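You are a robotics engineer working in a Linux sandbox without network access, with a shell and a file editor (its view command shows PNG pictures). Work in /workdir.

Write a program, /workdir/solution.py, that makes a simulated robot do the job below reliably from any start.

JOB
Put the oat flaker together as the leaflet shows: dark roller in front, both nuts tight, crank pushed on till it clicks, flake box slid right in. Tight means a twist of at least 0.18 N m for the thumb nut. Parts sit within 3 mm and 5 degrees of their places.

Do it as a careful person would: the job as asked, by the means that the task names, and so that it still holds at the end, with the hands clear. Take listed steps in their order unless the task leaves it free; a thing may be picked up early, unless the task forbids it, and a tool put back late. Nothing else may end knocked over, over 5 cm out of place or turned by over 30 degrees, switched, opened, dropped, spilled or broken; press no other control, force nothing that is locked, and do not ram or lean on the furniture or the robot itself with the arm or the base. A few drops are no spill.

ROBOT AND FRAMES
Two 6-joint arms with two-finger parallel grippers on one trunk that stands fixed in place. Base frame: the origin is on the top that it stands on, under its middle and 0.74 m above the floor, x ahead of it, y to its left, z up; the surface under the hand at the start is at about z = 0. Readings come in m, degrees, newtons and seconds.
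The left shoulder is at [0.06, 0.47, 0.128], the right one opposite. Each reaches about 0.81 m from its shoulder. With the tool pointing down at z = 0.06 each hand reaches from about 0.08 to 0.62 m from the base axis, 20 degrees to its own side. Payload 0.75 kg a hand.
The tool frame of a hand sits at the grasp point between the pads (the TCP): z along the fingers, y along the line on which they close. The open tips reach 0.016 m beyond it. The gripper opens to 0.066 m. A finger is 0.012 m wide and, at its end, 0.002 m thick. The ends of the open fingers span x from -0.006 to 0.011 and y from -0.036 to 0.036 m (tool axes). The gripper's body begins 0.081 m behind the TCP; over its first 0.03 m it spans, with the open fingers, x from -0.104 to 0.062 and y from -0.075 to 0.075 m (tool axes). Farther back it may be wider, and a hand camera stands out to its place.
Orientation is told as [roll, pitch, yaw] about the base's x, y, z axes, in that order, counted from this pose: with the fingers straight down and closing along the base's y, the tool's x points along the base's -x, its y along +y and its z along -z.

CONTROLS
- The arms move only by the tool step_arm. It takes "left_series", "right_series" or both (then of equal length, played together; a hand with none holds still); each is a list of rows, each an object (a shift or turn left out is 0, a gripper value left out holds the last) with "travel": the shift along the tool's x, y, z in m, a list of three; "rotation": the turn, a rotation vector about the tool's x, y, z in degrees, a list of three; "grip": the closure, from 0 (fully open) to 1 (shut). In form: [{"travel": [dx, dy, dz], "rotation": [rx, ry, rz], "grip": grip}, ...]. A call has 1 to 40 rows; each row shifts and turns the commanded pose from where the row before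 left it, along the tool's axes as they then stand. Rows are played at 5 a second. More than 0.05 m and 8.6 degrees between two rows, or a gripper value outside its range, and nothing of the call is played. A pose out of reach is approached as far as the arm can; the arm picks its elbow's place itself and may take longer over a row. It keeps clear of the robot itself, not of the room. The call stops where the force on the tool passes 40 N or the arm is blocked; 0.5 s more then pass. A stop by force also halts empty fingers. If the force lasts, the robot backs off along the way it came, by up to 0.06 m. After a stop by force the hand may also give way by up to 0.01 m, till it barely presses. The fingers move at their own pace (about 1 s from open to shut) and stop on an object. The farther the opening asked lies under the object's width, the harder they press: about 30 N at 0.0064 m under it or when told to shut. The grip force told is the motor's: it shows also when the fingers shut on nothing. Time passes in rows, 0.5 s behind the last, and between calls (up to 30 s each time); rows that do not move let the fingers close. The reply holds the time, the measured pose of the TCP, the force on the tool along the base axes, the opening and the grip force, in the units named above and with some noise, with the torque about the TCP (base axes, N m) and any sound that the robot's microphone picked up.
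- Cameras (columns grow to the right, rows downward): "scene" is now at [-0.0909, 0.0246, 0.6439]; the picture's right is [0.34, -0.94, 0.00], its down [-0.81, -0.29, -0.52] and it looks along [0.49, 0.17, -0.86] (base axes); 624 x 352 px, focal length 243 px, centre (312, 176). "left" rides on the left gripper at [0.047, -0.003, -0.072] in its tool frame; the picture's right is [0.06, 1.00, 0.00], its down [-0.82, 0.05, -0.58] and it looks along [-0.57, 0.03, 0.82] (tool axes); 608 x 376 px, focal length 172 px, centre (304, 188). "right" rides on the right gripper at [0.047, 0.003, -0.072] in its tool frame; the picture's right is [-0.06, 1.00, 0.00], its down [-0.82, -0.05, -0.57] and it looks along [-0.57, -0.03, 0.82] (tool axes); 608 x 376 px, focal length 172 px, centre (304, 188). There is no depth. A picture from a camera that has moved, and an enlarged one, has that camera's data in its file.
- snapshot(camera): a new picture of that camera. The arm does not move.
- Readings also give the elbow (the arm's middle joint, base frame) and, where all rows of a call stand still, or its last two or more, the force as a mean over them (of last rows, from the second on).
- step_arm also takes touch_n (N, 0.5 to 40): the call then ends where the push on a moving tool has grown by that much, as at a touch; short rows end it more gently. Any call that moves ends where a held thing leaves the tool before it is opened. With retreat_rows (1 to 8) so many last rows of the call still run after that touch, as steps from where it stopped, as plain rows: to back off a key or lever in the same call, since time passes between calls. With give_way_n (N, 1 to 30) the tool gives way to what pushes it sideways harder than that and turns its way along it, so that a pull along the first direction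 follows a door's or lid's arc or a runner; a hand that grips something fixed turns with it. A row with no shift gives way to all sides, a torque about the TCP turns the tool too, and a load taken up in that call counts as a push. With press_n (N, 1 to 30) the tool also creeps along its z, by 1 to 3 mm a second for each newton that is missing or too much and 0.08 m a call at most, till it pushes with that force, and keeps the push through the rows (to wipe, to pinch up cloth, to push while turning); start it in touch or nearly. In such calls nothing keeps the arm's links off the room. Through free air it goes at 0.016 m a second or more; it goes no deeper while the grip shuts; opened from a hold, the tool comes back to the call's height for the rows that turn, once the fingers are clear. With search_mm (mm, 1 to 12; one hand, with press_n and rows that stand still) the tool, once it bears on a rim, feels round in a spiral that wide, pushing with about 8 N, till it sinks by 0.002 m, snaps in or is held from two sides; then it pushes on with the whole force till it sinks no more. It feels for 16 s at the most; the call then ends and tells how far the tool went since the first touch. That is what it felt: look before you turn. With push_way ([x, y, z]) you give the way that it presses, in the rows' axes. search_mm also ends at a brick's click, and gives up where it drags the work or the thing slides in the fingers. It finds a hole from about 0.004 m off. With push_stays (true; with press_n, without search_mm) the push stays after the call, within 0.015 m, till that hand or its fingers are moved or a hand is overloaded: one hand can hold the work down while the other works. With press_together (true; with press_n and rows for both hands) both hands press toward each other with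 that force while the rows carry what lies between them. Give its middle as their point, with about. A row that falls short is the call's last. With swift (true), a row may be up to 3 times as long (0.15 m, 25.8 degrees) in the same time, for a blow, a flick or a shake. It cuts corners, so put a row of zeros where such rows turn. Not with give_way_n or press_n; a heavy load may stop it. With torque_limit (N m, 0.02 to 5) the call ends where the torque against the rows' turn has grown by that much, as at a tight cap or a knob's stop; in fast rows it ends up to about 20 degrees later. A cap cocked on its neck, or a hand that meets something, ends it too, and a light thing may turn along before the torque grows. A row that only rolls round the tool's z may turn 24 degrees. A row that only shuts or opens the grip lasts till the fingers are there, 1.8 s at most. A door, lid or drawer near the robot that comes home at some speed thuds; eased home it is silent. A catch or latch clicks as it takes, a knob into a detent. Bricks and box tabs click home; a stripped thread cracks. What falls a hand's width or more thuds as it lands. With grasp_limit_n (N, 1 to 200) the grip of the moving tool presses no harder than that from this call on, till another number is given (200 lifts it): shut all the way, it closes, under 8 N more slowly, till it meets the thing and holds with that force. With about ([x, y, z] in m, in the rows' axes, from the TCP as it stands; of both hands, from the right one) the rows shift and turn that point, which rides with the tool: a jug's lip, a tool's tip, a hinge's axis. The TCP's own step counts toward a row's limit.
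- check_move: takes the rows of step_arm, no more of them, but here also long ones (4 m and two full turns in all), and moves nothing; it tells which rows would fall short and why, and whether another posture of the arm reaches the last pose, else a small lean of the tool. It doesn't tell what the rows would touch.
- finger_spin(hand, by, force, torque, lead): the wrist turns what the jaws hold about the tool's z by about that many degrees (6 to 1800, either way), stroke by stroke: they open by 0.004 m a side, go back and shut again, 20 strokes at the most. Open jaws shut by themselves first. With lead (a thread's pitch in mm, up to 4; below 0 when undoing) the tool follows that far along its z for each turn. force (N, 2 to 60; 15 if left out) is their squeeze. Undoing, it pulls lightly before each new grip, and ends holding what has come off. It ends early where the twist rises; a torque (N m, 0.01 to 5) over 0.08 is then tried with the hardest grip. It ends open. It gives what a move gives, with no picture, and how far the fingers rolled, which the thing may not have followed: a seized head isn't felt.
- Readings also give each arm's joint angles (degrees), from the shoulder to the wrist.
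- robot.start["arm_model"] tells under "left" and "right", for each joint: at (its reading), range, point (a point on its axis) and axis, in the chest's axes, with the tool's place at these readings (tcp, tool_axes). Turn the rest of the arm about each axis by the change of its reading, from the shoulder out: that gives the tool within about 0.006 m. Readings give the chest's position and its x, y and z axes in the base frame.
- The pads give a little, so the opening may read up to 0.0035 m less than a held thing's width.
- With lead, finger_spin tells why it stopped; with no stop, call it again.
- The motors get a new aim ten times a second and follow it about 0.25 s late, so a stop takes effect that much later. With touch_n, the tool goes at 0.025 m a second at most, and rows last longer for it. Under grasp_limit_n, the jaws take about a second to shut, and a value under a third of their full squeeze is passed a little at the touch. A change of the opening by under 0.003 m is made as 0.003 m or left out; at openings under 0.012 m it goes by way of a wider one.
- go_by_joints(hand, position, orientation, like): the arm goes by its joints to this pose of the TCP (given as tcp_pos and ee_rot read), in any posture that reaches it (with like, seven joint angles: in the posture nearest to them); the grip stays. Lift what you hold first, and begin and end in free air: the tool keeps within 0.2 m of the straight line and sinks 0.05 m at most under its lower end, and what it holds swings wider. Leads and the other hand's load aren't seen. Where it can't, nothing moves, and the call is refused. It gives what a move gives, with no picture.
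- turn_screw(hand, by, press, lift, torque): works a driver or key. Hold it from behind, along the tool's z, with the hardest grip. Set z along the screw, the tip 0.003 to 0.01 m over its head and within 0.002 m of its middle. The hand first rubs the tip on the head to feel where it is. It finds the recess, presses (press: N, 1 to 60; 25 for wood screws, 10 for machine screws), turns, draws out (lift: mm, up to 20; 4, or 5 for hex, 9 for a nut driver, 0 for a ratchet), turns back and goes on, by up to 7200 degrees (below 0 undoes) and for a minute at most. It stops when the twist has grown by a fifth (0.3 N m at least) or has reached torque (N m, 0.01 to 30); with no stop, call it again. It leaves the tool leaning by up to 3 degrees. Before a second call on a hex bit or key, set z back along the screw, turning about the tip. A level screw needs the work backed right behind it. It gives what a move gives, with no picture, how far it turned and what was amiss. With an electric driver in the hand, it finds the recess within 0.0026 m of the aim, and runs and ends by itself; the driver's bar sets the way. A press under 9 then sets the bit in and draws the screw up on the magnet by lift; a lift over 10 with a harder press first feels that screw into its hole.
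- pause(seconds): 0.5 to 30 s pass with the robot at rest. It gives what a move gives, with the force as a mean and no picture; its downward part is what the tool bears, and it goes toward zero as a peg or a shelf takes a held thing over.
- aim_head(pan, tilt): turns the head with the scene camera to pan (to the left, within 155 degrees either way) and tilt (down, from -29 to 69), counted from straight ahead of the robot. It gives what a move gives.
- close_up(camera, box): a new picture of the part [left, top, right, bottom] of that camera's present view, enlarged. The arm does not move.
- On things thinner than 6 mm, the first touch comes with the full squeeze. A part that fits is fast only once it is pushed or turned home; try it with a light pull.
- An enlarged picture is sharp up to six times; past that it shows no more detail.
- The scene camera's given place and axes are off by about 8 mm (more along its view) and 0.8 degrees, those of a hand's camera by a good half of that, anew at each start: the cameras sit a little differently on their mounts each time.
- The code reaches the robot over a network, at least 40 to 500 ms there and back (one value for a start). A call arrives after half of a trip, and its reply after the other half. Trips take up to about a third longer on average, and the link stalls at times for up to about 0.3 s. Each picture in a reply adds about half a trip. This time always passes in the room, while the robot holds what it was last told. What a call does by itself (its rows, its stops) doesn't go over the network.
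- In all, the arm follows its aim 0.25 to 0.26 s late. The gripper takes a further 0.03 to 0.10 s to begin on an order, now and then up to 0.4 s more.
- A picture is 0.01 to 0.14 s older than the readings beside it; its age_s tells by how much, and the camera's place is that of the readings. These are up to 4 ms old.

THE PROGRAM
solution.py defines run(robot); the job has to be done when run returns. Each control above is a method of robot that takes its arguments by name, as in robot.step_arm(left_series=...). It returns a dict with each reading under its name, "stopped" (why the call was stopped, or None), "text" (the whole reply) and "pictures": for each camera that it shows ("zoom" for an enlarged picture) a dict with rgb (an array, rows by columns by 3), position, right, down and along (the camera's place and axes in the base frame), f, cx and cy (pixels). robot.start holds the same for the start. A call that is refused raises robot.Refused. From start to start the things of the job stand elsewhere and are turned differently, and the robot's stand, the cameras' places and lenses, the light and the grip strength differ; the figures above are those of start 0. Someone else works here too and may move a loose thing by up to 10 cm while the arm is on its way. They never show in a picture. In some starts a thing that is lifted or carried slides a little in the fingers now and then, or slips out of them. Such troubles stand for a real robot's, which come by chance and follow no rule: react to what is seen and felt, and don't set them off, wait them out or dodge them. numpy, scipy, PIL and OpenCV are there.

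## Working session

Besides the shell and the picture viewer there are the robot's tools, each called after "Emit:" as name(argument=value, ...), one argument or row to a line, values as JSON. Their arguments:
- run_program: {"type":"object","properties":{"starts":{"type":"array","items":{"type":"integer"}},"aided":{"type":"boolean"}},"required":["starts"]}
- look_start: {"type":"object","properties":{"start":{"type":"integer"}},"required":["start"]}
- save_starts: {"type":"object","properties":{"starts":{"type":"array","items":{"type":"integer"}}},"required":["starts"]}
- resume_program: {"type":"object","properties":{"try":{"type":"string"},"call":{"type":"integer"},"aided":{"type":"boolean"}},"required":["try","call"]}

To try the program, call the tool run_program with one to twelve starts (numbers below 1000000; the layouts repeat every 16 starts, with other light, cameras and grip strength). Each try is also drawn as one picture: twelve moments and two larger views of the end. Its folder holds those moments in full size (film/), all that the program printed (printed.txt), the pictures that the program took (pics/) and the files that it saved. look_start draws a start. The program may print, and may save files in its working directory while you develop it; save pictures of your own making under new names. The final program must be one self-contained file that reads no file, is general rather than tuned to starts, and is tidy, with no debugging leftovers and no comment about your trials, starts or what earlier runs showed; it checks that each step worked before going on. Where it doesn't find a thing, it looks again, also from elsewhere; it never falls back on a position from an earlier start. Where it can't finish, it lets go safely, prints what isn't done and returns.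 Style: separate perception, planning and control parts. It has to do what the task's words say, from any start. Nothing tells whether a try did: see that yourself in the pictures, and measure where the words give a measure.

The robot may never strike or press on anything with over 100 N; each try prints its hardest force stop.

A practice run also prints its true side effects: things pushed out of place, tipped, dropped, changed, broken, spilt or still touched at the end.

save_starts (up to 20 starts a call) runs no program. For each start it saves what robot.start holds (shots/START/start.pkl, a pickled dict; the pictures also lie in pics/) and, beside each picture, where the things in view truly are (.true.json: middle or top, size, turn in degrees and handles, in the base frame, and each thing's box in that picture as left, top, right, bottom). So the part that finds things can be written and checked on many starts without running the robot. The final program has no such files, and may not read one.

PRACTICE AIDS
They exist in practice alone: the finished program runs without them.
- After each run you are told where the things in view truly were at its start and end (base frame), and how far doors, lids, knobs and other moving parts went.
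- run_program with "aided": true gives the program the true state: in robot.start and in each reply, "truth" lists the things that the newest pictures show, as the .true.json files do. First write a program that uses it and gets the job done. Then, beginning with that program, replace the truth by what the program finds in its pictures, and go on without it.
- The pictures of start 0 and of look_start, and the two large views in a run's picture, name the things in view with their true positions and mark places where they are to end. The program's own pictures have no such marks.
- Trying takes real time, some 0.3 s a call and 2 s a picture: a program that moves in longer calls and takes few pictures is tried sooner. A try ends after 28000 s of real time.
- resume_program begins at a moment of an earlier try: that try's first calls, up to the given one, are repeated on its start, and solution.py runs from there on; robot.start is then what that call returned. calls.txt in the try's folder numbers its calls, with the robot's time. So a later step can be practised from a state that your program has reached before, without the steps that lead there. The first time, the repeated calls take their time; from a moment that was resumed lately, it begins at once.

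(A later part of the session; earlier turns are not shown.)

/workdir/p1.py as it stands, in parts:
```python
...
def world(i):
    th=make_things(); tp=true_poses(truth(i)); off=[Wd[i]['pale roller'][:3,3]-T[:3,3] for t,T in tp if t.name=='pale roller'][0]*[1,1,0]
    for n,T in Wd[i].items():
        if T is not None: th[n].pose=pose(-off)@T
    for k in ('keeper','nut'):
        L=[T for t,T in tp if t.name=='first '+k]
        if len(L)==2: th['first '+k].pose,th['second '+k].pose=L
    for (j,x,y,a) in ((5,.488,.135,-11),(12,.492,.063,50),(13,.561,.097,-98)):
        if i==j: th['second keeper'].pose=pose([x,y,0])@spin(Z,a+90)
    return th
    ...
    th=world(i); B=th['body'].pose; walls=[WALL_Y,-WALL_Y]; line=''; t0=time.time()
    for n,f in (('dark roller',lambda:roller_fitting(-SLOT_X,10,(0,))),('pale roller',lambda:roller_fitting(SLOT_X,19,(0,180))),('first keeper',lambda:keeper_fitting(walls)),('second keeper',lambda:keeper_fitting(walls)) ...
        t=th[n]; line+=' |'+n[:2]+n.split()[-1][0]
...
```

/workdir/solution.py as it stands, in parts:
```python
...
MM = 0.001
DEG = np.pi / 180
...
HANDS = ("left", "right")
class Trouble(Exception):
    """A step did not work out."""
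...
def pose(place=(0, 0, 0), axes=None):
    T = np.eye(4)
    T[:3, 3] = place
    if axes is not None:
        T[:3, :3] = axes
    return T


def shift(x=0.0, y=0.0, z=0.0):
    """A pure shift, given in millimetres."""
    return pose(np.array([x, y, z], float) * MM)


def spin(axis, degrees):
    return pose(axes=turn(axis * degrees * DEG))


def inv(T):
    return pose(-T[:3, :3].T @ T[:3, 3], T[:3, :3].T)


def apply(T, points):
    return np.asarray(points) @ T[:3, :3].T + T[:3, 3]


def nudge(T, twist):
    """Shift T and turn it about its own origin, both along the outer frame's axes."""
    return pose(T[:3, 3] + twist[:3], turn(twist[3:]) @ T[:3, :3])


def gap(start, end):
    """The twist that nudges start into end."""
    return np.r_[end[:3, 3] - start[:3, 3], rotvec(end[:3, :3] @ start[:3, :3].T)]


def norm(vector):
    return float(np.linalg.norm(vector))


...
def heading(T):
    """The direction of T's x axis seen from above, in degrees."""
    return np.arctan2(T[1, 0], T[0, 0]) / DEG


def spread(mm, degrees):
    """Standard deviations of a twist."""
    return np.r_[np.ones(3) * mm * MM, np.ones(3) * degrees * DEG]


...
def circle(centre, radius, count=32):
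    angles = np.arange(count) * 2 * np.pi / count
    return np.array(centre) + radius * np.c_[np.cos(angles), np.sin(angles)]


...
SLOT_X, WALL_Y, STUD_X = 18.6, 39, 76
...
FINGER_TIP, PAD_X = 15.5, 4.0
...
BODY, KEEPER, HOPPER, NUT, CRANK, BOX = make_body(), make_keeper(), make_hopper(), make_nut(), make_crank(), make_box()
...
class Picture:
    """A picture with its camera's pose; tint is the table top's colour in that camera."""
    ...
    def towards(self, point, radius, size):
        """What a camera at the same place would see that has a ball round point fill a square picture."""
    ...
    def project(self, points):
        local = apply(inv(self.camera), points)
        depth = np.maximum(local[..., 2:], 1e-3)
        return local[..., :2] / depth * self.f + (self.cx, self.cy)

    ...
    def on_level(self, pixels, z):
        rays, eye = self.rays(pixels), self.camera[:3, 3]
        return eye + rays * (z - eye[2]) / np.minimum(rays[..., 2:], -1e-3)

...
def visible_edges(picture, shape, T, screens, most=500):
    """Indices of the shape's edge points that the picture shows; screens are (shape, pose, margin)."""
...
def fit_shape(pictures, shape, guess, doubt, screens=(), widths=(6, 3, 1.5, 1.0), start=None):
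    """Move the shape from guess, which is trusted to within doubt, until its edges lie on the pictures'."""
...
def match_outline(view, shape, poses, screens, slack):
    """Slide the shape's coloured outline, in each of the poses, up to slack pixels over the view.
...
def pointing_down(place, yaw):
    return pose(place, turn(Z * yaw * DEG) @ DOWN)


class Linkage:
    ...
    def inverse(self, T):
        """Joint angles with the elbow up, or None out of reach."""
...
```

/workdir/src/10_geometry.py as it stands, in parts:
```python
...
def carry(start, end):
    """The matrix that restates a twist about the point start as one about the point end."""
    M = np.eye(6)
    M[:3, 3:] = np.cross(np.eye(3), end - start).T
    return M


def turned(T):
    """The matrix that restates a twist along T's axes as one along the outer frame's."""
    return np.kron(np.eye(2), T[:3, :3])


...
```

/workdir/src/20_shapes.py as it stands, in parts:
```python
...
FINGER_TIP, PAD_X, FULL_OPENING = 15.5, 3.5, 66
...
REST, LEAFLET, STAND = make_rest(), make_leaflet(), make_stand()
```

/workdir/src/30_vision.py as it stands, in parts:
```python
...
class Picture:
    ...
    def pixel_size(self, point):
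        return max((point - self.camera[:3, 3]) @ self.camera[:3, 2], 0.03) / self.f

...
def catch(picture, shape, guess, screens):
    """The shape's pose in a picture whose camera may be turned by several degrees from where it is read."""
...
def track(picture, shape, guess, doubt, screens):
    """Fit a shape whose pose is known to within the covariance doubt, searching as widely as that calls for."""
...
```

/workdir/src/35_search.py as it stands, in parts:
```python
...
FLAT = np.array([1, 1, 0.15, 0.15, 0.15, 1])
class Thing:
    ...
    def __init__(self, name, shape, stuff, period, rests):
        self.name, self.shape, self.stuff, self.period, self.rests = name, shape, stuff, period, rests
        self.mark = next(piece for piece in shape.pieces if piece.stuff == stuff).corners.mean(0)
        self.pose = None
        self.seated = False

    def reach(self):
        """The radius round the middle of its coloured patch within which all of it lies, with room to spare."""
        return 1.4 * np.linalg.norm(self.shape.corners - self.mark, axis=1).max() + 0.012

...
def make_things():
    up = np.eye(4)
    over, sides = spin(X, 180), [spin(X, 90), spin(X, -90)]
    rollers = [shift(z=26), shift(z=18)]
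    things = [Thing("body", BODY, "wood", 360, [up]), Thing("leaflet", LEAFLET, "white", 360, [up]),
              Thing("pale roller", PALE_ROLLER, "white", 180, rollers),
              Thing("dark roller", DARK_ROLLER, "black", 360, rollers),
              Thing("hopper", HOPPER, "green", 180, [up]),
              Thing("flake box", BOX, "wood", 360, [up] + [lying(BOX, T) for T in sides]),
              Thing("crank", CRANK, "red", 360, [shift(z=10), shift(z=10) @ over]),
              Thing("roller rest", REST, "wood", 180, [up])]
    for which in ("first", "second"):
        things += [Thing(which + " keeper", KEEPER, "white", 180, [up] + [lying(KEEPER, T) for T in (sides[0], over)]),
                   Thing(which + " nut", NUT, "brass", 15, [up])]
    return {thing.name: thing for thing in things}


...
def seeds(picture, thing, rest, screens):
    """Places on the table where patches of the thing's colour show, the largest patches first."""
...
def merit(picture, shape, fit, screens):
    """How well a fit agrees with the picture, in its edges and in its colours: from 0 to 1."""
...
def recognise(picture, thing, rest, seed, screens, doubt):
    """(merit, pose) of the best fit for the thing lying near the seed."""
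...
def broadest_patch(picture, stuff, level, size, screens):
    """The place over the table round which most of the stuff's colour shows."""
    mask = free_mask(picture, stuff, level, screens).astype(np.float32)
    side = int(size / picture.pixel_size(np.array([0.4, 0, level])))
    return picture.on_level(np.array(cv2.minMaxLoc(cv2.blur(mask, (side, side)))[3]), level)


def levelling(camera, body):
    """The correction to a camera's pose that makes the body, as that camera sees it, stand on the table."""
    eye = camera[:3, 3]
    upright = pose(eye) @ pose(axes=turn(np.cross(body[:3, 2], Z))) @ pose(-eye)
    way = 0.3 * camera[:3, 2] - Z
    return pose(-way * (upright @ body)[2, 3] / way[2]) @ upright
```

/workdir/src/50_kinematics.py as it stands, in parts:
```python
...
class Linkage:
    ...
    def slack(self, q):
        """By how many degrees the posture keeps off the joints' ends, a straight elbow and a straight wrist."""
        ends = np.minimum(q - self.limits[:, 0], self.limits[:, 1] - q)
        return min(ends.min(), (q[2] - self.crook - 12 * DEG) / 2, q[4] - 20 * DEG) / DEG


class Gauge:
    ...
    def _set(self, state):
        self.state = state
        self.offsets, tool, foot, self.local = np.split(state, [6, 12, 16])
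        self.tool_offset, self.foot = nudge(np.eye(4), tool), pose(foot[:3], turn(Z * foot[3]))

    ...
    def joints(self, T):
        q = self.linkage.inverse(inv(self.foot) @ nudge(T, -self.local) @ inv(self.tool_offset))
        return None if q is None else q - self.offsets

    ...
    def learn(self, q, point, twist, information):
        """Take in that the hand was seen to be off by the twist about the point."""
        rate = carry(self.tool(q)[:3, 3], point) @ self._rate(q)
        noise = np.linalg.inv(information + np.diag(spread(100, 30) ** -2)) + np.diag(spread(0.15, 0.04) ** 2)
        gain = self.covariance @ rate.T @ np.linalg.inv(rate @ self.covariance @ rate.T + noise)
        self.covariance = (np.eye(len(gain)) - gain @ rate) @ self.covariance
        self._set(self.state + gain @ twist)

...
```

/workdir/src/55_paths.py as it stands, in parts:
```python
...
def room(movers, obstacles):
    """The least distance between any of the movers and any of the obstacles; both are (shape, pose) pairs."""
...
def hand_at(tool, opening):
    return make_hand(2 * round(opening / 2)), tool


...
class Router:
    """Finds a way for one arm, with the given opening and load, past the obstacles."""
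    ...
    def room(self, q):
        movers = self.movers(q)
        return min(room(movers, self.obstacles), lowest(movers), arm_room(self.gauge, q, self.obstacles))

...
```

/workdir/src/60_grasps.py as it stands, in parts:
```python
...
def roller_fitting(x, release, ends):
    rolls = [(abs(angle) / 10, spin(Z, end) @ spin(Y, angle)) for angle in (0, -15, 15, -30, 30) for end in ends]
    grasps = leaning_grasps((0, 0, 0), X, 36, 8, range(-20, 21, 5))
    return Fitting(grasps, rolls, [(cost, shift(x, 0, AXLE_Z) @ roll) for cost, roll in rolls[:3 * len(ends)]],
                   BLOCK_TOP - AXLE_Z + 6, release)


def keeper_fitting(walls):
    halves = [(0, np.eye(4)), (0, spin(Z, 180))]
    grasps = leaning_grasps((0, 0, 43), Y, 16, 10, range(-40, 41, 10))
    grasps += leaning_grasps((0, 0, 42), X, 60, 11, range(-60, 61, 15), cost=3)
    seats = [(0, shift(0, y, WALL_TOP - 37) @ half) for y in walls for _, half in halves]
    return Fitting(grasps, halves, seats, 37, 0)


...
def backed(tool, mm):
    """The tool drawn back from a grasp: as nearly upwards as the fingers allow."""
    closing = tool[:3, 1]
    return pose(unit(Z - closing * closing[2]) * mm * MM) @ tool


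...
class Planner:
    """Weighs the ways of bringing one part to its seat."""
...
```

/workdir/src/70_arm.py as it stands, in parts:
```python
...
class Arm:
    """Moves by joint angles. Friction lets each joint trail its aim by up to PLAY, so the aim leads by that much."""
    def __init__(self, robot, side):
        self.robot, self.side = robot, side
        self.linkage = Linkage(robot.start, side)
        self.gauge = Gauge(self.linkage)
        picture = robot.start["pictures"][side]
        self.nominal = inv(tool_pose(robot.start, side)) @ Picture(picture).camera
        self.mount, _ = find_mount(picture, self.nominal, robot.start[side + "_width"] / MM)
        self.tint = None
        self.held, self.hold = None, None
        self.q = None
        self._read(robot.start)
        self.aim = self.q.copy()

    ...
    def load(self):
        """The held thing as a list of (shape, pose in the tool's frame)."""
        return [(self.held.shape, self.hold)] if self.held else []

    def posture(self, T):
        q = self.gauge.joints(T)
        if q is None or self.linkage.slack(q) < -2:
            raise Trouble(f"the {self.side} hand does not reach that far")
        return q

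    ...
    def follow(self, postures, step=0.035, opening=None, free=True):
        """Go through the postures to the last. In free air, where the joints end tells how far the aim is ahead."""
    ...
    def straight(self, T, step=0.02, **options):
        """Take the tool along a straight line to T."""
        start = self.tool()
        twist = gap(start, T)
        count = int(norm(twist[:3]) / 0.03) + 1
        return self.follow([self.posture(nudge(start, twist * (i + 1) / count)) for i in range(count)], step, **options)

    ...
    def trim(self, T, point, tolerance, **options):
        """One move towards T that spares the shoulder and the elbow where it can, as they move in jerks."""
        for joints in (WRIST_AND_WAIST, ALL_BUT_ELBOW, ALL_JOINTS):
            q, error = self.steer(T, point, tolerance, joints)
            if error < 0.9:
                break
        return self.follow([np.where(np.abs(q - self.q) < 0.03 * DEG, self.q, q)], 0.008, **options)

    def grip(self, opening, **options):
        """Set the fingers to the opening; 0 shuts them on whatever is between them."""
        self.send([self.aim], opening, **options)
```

```bash
cd /workdir && cat > src/80_bench.py <<'E'


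# ======================================================================================
# Control: keeping track of the table, and moving things about on it
# ======================================================================================

class Bench:
    """The arms, the head camera and what is known about the things on the table."""

    def __init__(self, robot):
        self.robot = robot
        self.arms = [Arm(robot, side) for side in HANDS]
        self.things = make_things()
        self.body = self.things["body"]
        self.head_fix, self.head_tint = np.eye(4), None

    # ---------------------------------------------------------------- what is where

    def obstacles(self, *without):
        held = [arm.held for arm in self.arms]
        return [(STAND, np.eye(4))] + [(thing.shape, thing.pose) for thing in self.things.values()
                                       if thing.pose is not None and thing not in without and thing not in held]

    def screens(self, *without):
        """Everything that may hide something else in a picture."""
        screens = [(shape, T, 5 * MM if shape is STAND else 0.5 * MM) for shape, T in self.obstacles(*without)]
        for arm in self.arms:
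            screens.append(hand_at(arm.tool(), arm.opening) + (1.5 * MM,))
            if arm.held and arm.held not in without:
                screens.append((arm.held.shape, arm.tool() @ arm.hold, 2 * MM))
        return screens

    def head_picture(self, box=None):
        if box is None:
            picture = Picture(self.robot.snapshot(camera="scene")["pictures"]["scene"])
            self.head_tint = picture.tint
        else:
            picture = Picture(self.robot.close_up(camera="scene", box=box)["pictures"]["zoom"], tint=self.head_tint)
        picture.camera = self.head_fix @ picture.camera
        return picture

    @staticmethod
    def closer(camera, wide, point, radius):
        """An enlarged picture of a ball round the point, from the camera that took the wide picture."""
        size = np.array([wide.width, wide.height])
        half = size * np.clip(radius / wide.pixel_size(point) / wide.height, 1 / 12, 1 / 2)
        middle = np.clip(wide.project(point), half, size - half)
        return camera([int(edge) for edge in np.r_[middle - half, middle + half]])

    def search(self, thing, camera, wide, doubt, rests):
        """Look for a loose thing in one camera's view; gives whether it was found."""
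        screens = self.screens(thing)
        for rest in rests:
            results = [(0, None)]
            for seed in seeds(wide, thing, rest, screens):
                picture = self.closer(camera, wide, seed, 0.75 * thing.reach())
                results.append(recognise(picture, thing, rest, seed, screens, doubt))
                if results[-1][0] > thing.convincing + 0.15:
                    break
            score, T = max(results, key=lambda result: result[0])
            say("search", thing.name, np.round([r[0] for r in results[1:]], 2), None if T is None else where(T))  # dev
            if score > thing.convincing:
                thing.pose = T
                return True
        return False

    def find_body(self):
        """Find the body, and correct the head camera's pose by it."""
        wide = self.head_picture()
        screens = self.screens()
        seed = broadest_patch(wide, "wood", 0.07, 0.12, screens)
        picture = self.closer(self.head_picture, wide, seed, 0.19)
        view = picture.towards(seed, 0.2, 120)
        guesses = [pose(seed * [1, 1, 0]) @ spin(Z, yaw) for yaw in range(-45, 46, 5)]
        fits = []
        for _, T, pixels in match_outline(view, BODY, guesses, screens, 25)[:3]:
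            guess = pose(view.on_level(view.project(seed) + pixels, seed[2]) - seed) @ T
            fits.append(fit_shape([picture], BODY, guess, spread(25, 4) * [1, 1, 0.5, 0.25, 0.25, 1], screens,
                                  np.geomspace(12, 1, 9)))
        fit = max(fits, key=lambda fit: fit.support)
        if fit.support < 0.75:
            raise Trouble("the body is not to be seen")
        picture = self.closer(self.head_picture, wide, apply(fit.pose, BODY.middle), 0.13)
        fit = fit_shape([picture], BODY, fit.pose, spread(5, 1), screens, (3, 2, 1.5, 1, 1))
        fix = levelling(wide.camera, fit.pose)
        self.head_fix, self.body.pose = fix @ self.head_fix, fix @ fit.pose
        self.body.seated = True
        say("body", where(self.body.pose), "%.2f" % fit.support)  # dev

    def find_leaflet(self, wide):
        leaflet, screens = self.things["leaflet"], self.screens()
        seed = broadest_patch(wide, "white", 0.13, 0.25, screens)
        view = wide.towards(seed, 0.4, 120)
        guesses = [pose(seed) @ spin(Z, yaw) @ pose(-leaflet.mark) for yaw in range(-45, 46, 5)]
        fits = []
        for _, T, pixels in match_outline(view, LEAFLET, guesses, screens, 25)[:4]:
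            guess = pose((view.on_level(view.project(seed) + pixels, seed[2]) - seed) - Z * T[2, 3]) @ T
            fits.append(fit_shape([wide], LEAFLET, guess, spread(20, 5) * FLAT, screens, np.geomspace(8, 1, 7)))
        fit = max(fits, key=lambda fit: fit.support)
        say("leaflet", where(fit.pose), "%.2f" % fit.support)  # dev
        if fit.support > 0.4:
            leaflet.pose = fit.pose

    def survey(self):
        """Find all that the head camera can see."""
        self.find_body()
        wide = self.head_picture()
        self.find_leaflet(wide)
        for thing in self.things.values():
            if thing.pose is None and thing.name != "leaflet":
                self.search(thing, self.head_picture, wide, spread(6, 8) * FLAT, thing.rests[:1])

    # ---------------------------------------------------------------- the hands' own eyes

    def sight(self, arm, picture=None):
        """Take a picture with the hand's camera and set the arm's gauge by the body in it."""
        picture = arm.picture()
        body, screens = self.body.pose, self.screens(self.body)
        doubt = arm.gauge.doubt(arm.q, body[:3, 3])
        fit = track(picture, BODY, body, doubt, screens)
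        if fit.support < 0.8 and fit.count > 100 and np.trace(doubt[3:, 3:]) > DEG ** 2:
            fit = catch(picture, BODY, body, screens)
        twist = gap(fit.pose, body)
        good = fit.support > 0.75 and fit.count > 40
        say("  sight", arm.side, fmt(carry(body[:3, 3], arm.tool()[:3, 3]) @ twist), "%.2f %d" % (fit.support, fit.count), "" if good else "BAD", level=1)  # dev
        if good:
            arm.gauge.learn(arm.q, body[:3, 3], twist, fit.information)
            picture.camera = arm.tool() @ arm.mount
        keep(picture, [(BODY, body)], screens)  # dev
        return picture

    def spot(self, arm, thing):
        """Set a lying thing's pose by the hand's picture of it; gives whether it is still there."""
        picture, screens, place = arm.picture(), self.screens(thing), thing.pose[:3, 3]
        own = arm.gauge.doubt(arm.q, place)
        doubt = own + np.diag((spread(2, 2) * FLAT) ** 2)
        fit = track(picture, thing.shape, thing.pose, doubt, screens)
        score = merit(picture, thing.shape, fit, screens)
        say("  spot", thing.name, fmt(gap(thing.pose, fit.pose)), "%.2f %.2f %d" % (score, fit.support, fit.count), level=1)  # dev
        keep(picture, [(thing.shape, fit.pose)], screens)  # dev
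        if score < 0.75 * thing.convincing:
            return False
        before = arm.tool()
        flat = np.linalg.inv(np.linalg.inv(fit.information + np.diag(spread(100, 30) ** -2))
                             + np.diag((spread(4, 4) * FLAT) ** 2))
        arm.gauge.learn(arm.q, place, gap(fit.pose, thing.pose), flat)
        thing.pose = arm.tool() @ inv(before) @ fit.pose
        return True

    def check_hold(self, arm, picture):
        """Set where the held thing sits in the fingers."""
        thing, tool = arm.held, arm.tool()
        screens = self.screens(thing)
        guess = tool @ arm.hold
        rate = carry(tool[:3, 3], guess[:3, 3]) @ turned(tool)
        doubt = rate @ np.diag((spread(2, 2.5) * [1, 0.4, 1, 0.6, 1, 0.6]) ** 2) @ rate.T
        fit = track(picture, thing.shape, guess, doubt, screens)
        say("  hold", thing.name, fmt(np.linalg.solve(rate, gap(guess, fit.pose))), "%.2f %d w %.1f" % (fit.support, fit.count, arm.opening), level=1)  # dev
        keep(picture, [(thing.shape, fit.pose)], screens, again=True)  # dev
        if fit.support < 0.5:
            raise Trouble(f"the {thing.name} is not where it was in the fingers")
        arm.hold = inv(tool) @ fit.pose

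    # ---------------------------------------------------------------- moving about

    def travel(self, arm, goal, opening=None, without=()):
        """Take the arm through the air to the posture goal."""
        others = [hand_at(other.tool(), other.opening) for other in self.arms if other is not arm]
        router = Router(arm.gauge, max(arm.opening, opening or 0), arm.load(), self.obstacles(*without) + others)
        if arm.follow(router.way(arm.q, goal)[1:], opening=opening):
            say("travel stopped")  # dev

    @staticmethod
    def parking(arm):
        side = np.sign(arm.linkage.shoulder[1])
        return arm.linkage.inverse(pointing_down([0.27, 0.42 * side, 0.29], -70 * side))

    def park(self, arm):
        if norm(arm.q - self.parking(arm)) > 8 * DEG:
            self.travel(arm, self.parking(arm))

    def take_over(self, arm):
        """Make room for this arm."""
        for other in self.arms:
            if other is not arm:
                self.park(other)

    def viewpoints(self, arm, point, poses):
        """Postures from which the hand's camera looks at the point; poses are (yaw, lean, distance)."""
        away = arm.linkage.shoulder - point
        router = Router(arm.gauge, FULL_OPENING, arm.load(), self.obstacles())
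        for yaw, lean, distance in poses:
            for more in range(0, 50, 5):
                frame = pose(point) @ spin(Z, np.arctan2(away[1], away[0]) / DEG) @ spin(Y, lean + more)
                q = arm.gauge.joints(frame @ spin(Z, yaw) @ spin(X, 180) @ shift(z=-distance))
                if q is not None and arm.linkage.slack(q) > 3 and router.room(q) > 0.035:
                    yield q
                    break

    def calibrate(self, arm):
        """Let the gauge learn the arm from a few views of the body."""
        self.take_over(arm)
        point = apply(self.body.pose, [0, 0, 0.11])
        for q in self.viewpoints(arm, point, [(0, 35, 200), (-60, 10, 150), (60, 10, 150)]):
            self.travel(arm, q, FULL_OPENING)
            self.sight(arm)
        arm.calibrated = True

    def pick(self, thing, plan):
        """Take the thing as planned and lift it."""
        arm, grasp = plan.arm, plan.grasp

        def target():
            return thing.pose @ plan.twin @ grasp.tool

        self.travel(arm, arm.posture(backed(target(), 55)), grasp.wide)
        if not self.spot(arm, thing):
            raise Trouble(f"the {thing.name} is no longer where it was")
        clear = (grasp.wide - grasp.width) / 2
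        tolerance = np.array([0.45 * clear * MM, 0.45 * clear * MM, 6 * MM, 3 * DEG, 3 * DEG, 2 * DEG])
        arm.straight(backed(target(), 28))
        for _ in range(3):
            if not self.spot(arm, thing):
                raise Trouble(f"the {thing.name} is no longer where it was")
            above = backed(target(), 28)
            if np.all(np.abs(arm.error(above, target()[:3, 3])) < tolerance):
                break
            arm.trim(above, target()[:3, 3], tolerance / 2)
        arm.straight(target(), 0.012)
        tolerance = np.array([1.5 * MM, 1.5 * MM, 2.5 * MM, 2 * DEG, 2 * DEG, 1.5 * DEG])
        for _ in range(3):
            self.spot(arm, thing)
            pads = apply(target(), np.array([PAD_X, 0, 10]) * MM)
            say("  at grasp", fmt(arm.error(target(), pads)), level=1)  # dev
            if np.all(np.abs(arm.error(target(), pads)) < tolerance):
                break
            arm.trim(target(), pads, tolerance * 0.7)
        hold = inv(arm.tool()) @ thing.pose
        arm.grip(0)
        say("  closed %.1f of %.1f" % (arm.opening, grasp.width))  # dev
        if not -5 < arm.opening - grasp.width < 3:
            arm.grip(grasp.wide)
            arm.straight(backed(arm.tool(), 50))
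            raise Trouble(f"the fingers missed the {thing.name}")
        planned = inv(plan.twin @ grasp.tool)
        slip = gap(planned, hold) * [1, 0, 1, 0, 1, 0]
        arm.held, arm.hold = thing, nudge(planned, slip)
        arm.straight(pose(0.045 * Z) @ arm.tool())
        self.check_hold(arm, arm.picture())
E
cat > src/90_job.py <<'E'


# ======================================================================================
# Control: the steps of the leaflet
# ======================================================================================

class Job(Bench):

    def align(self, arm, goal, point, tolerance, tries=6):
        """Bring the held thing to the pose goal, looking after each move; gives whether it got there."""
        for left in range(tries, -1, -1):
            self.check_hold(arm, self.sight(arm))
            target = goal @ inv(arm.hold)
            error = arm.error(target, point)
            say("  align", fmt(error))  # dev
            if np.all(np.abs(error) < tolerance):
                return True
            if left:
                arm.trim(target, point, tolerance * 0.7)
        return False

    def lower_in(self, thing, fitting, plan, tolerance):
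        arm, body = plan.arm, self.body.pose

        def off(mm):
            return fitting.off(body, plan.seat, mm)

        self.travel(arm, arm.posture(off(fitting.entry + 18) @ inv(arm.hold)))
        self.check_hold(arm, self.sight(arm))
        arm.straight(off(fitting.entry + 7) @ inv(arm.hold), 0.008)
        self.align(arm, off(fitting.entry + 7), off(fitting.entry + 7)[:3, 3], tolerance)
        for mm in np.linspace(fitting.entry + 7, fitting.release, 4)[1:]:
            arm.straight(off(mm) @ inv(arm.hold), 0.008, free=False)
            self.check_hold(arm, self.sight(arm))
            say("  down", mm, fmt(gap(off(mm), arm.tool() @ arm.hold)), arm.wrench)  # dev
        arm.grip(plan.grasp.loose)
        arm.held = None
        thing.pose, thing.seated = body @ plan.seat, True
        arm.straight(backed(arm.tool(), max(35, fitting.entry - fitting.release + 10)))
        picture = self.sight(arm)
        fit = track(picture, thing.shape, thing.pose, np.diag(spread(2, 2) ** 2), self.screens(thing))
        keep(picture, [(thing.shape, fit.pose)], self.screens(thing), again=True)  # dev
        say("seated", thing.name, fmt(gap(thing.pose, fit.pose)), "%.2f %d" % (fit.support, fit.count))  # dev

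    def put_down(self, thing, plan):
        arm = plan.arm
        spot = plan.spot @ inv(plan.twin)
        self.travel(arm, arm.posture(pose(0.04 * Z) @ spot @ inv(arm.hold)))
        self.check_hold(arm, self.sight(arm))
        arm.straight(pose(-0.004 * Z) @ spot @ inv(arm.hold), 0.008, free=False)
        say("  put down", fmt(gap(spot, arm.tool() @ arm.hold)), arm.wrench)  # dev
        arm.grip(plan.grasp.wide)
        thing.pose, arm.held = spot, None
        arm.straight(backed(arm.tool(), 55))
        self.spot(arm, thing)

    def fetch(self, thing, fitting):
        """Get the thing into the hand that is to put it in."""
        for _ in range(3):
            plan = Planner(self.arms, thing, fitting, self.body.pose, self.obstacles(thing)).plan()
            say("PLAN", thing.name, plan.arm.side, "%.1f" % plan.cost, "direct" if plan.spot is None else where(plan.spot))  # dev
            if not plan.arm.calibrated:
                self.calibrate(plan.arm)
            self.take_over(plan.arm)
            self.pick(thing, plan)
            if plan.spot is None:
                return plan
            self.put_down(thing, plan)
        raise Trouble(f"the {thing.name} cannot be brought into the right hand")

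    def begin(self):
        rows = {}
        for arm in self.arms:
            arm.follow([self.parking(arm)])
        self.robot.aim_head(pan=0, tilt=58)
        self.survey()

    def steps(self):
        loose = np.array([1 * MM, 0.8 * MM, 4 * MM, 1.5 * DEG, 2 * DEG, 0.8 * DEG])
        tight = np.array([0.4 * MM, 0.4 * MM, 3 * MM, 1.5 * DEG, 1 * DEG, 0.2 * DEG])

        def part(name, make, tolerance):
            def step():
                fitting = make()
                self.lower_in(self.things[name], fitting, self.fetch(self.things[name], fitting), tolerance)
            return step

        def walls():
            taken = [(inv(self.body.pose) @ t.pose)[1, 3] for t in self.things.values() if t.seated and t.shape is KEEPER]
            return [y for y in (WALL_Y, -WALL_Y) if all(y * other < 0 for other in taken)]

        return [self.begin, part("dark roller", lambda: roller_fitting(-SLOT_X, 8, (0,)), loose),
                part("pale roller", lambda: roller_fitting(SLOT_X, 19, (0, 180)), loose),
                part("first keeper", lambda: keeper_fitting(walls()), loose),
                part("second keeper", lambda: keeper_fitting(walls()), loose),
                part("hopper", hopper_fitting, tight)]
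E
cat > x_dev.py <<'E'


import pickle, os, time, traceback
np.set_printoptions(precision=2,suppress=True,linewidth=200)
_log=[]; _n=[0,0.0]; _last=[None]
def fmt(tw): return '[%5.1f %5.1f %5.1f |%5.2f %5.2f %5.2f]'%tuple(np.r_[tw[:3]/MM,tw[3:]/DEG])
def where(T): return '(%.0f %.0f %.0f %.0f°)'%(*(T[:3,3]/MM),heading(T))
def say(*a,level=0):
    s='%d %3.0f '%tuple(_n)+' '.join(map(str,a)); open('log.txt','a').write(s+'\n')
def keep(pic,items,screens,again=False):
    if not again or _last[0] is None or _last[0][0] is not pic: _last[0]=(pic,cv2.resize(pic.rgb[:,:,::-1].astype(np.uint8),None,fx=2,fy=2,interpolation=cv2.INTER_CUBIC))
    im=_last[0][1]
    for sh,T in items:
        idx=visible_edges(pic,sh,T,screens,most=700)
        for u,v in (pic.project(apply(T,sh.points[idx]))+0.5)*2-0.5: cv2.circle(im,(int(round(u*16)),int(round(v*16))),11,(255,0,0) if sh is BODY else (0,0,255),-1,cv2.LINE_AA,4)
    cv2.imwrite('k%03d.jpg'%_n[0],im)
    pickle.dump(dict(rgb=pic.rgb.astype(np.uint8),camera=pic.camera,f=pic.f,cx=pic.cx+.5,cy=pic.cy+.5,tint=pic.tint,items=[(_name(s),T) for s,T in items],screens=[(_name(s),T,m) for s,T,m in screens]),open('k%03d%s.pkl'%(_n[0],'b'*again),'wb'))
def _name(s):
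    for k,v in globals().items():
        if v is s: return k
    return round(s.pieces[0].corners[4:,1].min()*2000-.3)
class Proxy:
    def __init__(s,robot,start): s._r=robot; s.start=start; s.Refused=robot.Refused
    def __getattr__(s,name):
        def f(**k):
            r=getattr(s._r,name)(**k); _n[0]+=1
            if 'time_s' in r: _n[1]=r['time_s']
            extra=[l for l in r['text'].split('\n') if not l.startswith(('time_s','left_','right_','chest','head pan','left joints','right joints'))] if name not in('snapshot','close_up') else []
            if extra: say('   !!',name,' / '.join(extra))
            return r
        return f
def dump(job,name):
    st=dict(start=job.robot.start,n=list(_n),job={k:v for k,v in job.__dict__.items() if k not in('robot','arms','things','body')},
        things={n:{k:v for k,v in t.__dict__.items() if k in('pose','seated','known')} for n,t in job.things.items()},
        arms=[({k:v for k,v in a.__dict__.items() if k not in('robot','linkage','gauge','held')},a.gauge.state,a.gauge.covariance,a.held and a.held.name) for a in job.arms])
    pickle.dump(st,open(name+'.state','wb')); say('CHECKPOINT',name,'call',_n[0])
def restore(robot,path):
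    st=pickle.load(open(path,'rb')); job=Job(Proxy(robot,st['start'])); job.__dict__.update(st['job']); _n[:]=st['n']
    for n,d in st['things'].items(): job.things[n].__dict__.update(d)
    for a,(d,x,P,h) in zip(job.arms,st['arms']): a.__dict__.update(d); a.gauge._set(x); a.gauge.covariance=P; a.held=h and job.things[h]
    return job
def run(robot):
    if RESUME: job=restore(robot,'/workdir/runs/%s/s%d.state'%RESUME)
    else: job=Job(Proxy(robot,dict(robot.start)))
    try:
        for i,step in enumerate(job.steps()):
            if RESUME and i<=RESUME[1] or i>LAST: continue
            step(); dump(job,'s%d'%i)
        if 'extra' in globals(): extra(job)
    except Exception: 
        say(traceback.format_exc()); print(traceback.format_exc()[-400:])
E
cat > build.sh <<'E'
#!/bin/bash
# build.sh LAST [run step] ; env X=extra file
cd /workdir
cat src/*.py x_dev.py $X > solution.py
if [ -n "$2" ]; then echo "RESUME=('$2',$3)"; grep "CHECKPOINT s$3" runs/$2/log.txt >&2; else echo "RESUME=None"; fi >> solution.py
echo "LAST=$1" >> solution.py
python -c "import ast;ast.parse(open('solution.py').read())"
E
chmod +x build.sh
python - <<'E'
s=open('/workdir/src/35_search.py').read()
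s=s.replace('''        self.pose = None
''','''        self.convincing = 0.3 if shape is REST else 0.4
        self.pose = None
''')
open('/workdir/src/35_search.py','w').write(s)
s=open('/workdir/src/70_arm.py').read()
s=s.replace("        self.tint = None\n","        self.tint, self.calibrated = Picture(picture).tint, False\n")
open('/workdir/src/70_arm.py','w').write(s)
E
./build.sh 5
```

```text
(no output)
```

Emit:
run_program(
  starts=[4],
)

```text
start 4: the program ran to its end; ended at 29 s after 25 calls; force stops 0; side effects: none; picture: runs/009_start4/film.png
truly, at the start (base frame, m): dark drive roller middle [0.196, 0.213, 0.026], turned 149.0 degrees; pale roller middle [0.266, 0.181, 0.026], turned 149.0 degrees; bearing keeper middle [0.436, 0.141, 0.024], turned 146.0 degrees; bearing keeper middle [0.441, 0.252, 0.024], turned -124.0 degrees; hopper middle [0.483, -0.176, 0.028], turned 34.0 degrees; flake box middle [0.245, 0.432, 0.022], turned 158.0 degrees; thumb nut middle [0.221, -0.276, 0.007], turned -100.0 degrees; thumb nut middle [0.327, -0.26, 0.007], turned 83.0 degrees; crank middle [0.272, -0.161, 0.01], turned -22.0 degrees; roller rest middle [0.232, 0.201, 0.006], turned -121.0 degrees
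truly, at the end (base frame, m): dark drive roller middle [0.196, 0.213, 0.026], turned 149.0 degrees; pale roller middle [0.266, 0.181, 0.026], turned 149.0 degrees; bearing keeper middle [0.436, 0.141, 0.024], turned 146.0 degrees; bearing keeper middle [0.441, 0.252, 0.024], turned -124.0 degrees; hopper middle [0.483, -0.176, 0.028], turned 34.0 degrees; flake box middle [0.245, 0.432, 0.022], turned 158.0 degrees; thumb nut middle [0.221, -0.276, 0.007], turned -100.0 degrees; thumb nut middle [0.327, -0.26, 0.007], turned 83.0 degrees; crank middle [0.272, -0.161, 0.01], turned -22.0 degrees; roller rest middle [0.232, 0.201, 0.006], turned -121.0 degrees; lid middle [0.67, -0.53, 0.167], turned -90.0 degrees
self.fetch(self.things[name], fitting), tolerance)
                                              ~~~~~~~~~~^^^^^^^^^^^^^^^^^^^^^^^^^^^^
  File "solution.py", line 1577, in fetch
    self.pick(thing, plan)
    ~~~~~~~~~^^^^^^^^^^^^^
  File "solution.py", line 1481, in pick
    raise Trouble(f"the {thing.name} is no longer where it was")
<run_path>.Trouble: the dark roller is no longer where it was
```

```bash
cd /workdir; cut -c1-200 runs/009_start4/log.txt | head -130
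```

```text
1   4    move left dq [ -48.3   -59.94   76.42    0.02  -17.15 -118.29] err [-1.43 -0.74  0.33  1.04 -0.23 -1.3 ] F [ 3.1 -0.9  2.7]
2   6    move right dq [ -37.47  -39.01   42.35    0.01   -3.98 -107.27] err [-0.61 -0.55  0.48  0.58 -0.54 -0.59] F [2.8 0.8 2.4]
6   8 body (310 -2 0 0°) 0.91
7   8 leaflet (556 263 2 0°) 0.95
8   8 search pale roller [0.72] (255 179 26 149°)
9   8 search dark roller [0.55] (190 218 26 -31°)
10   8 search hopper [0.84] (474 -178 -0 124°)
11   8 search flake box [0.77] (231 417 -0 -113°)
12   8 search crank [0.71] (248 -115 10 -22°)
13   8 search roller rest [0.44] (221 198 -1 149°)
14   8 search first keeper [0.81] (426 139 -0 55°)
15   8 search first nut [0.58] (211 -278 -0 1°)
16   8 search second keeper [0.88] (431 250 -0 146°)
17   8 search second nut [0.61] (317 -262 -0 -0°)
17   8 CHECKPOINT s0 call 17
17   8 PLAN dark roller left 7.8 direct
18  17    move left dq [ 50.08  16.23  -3.87  -1.04 -46.73  57.9 ] err [ 0.12  1.18 -0.62 -0.66  0.65  0.58] F [-1.6  3.4 -1.8]
19  17   sight left [  0.0   0.0   0.0 | 0.00  0.00  0.00] 0.00 0 BAD
20  20    move left dq [ -0.18  35.18 -51.14   0.7   39.77 -60.58] err [-0.11  0.14  0.14  0.88 -0.3  -0.19] F [-3.   5.1 -3.4]
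21  20   sight left [  0.0   0.0   0.0 | 0.00  0.00  0.00] 0.00 0 BAD
22  24    move left dq [  0.14   0.19  -0.72  -0.78   0.6  120.28] err [ 0.18  0.58 -0.65 -0.81  0.54  0.2 ] F [-2.6  5.6 -4.3]
23  24   sight left [  0.0   0.0   0.0 | 0.00  0.00  0.00] 0.00 0 BAD
24  29    move left dq [  -2.11  -35.23   80.43    5.83  -37.99 -123.32] err [-0.16 -0.78  0.08  0.48 -0.32 -0.2 ] F [ 1.6 -3.4 -0.3]
25  29   spot dark roller [  0.0   0.0   0.0 | 0.00  0.00  0.00] 0.00 0.00 0
25  29 Traceback (most recent call last):
  File "solution.py", line 1656, in run
    step(); dump(job,'s%d'%i)
    ~~~~^^
  File "solution.py", line 1597, in step
    self.lower_in(self.things[name], fitting, self.fetch(self.things[name], fitting), tolerance)
                                              ~~~~~~~~~~^^^^^^^^^^^^^^^^^^^^^^^^^^^^
  File "solution.py", line 1577, in fetch
    self.pick(thing, plan)
    ~~~~~~~~~^^^^^^^^^^^^^
  File "solution.py", line 1481, in pick
    raise Trouble(f"the {thing.name} is no longer where it was")
<run_path>.Trouble: the dark roller is no longer where it was
```

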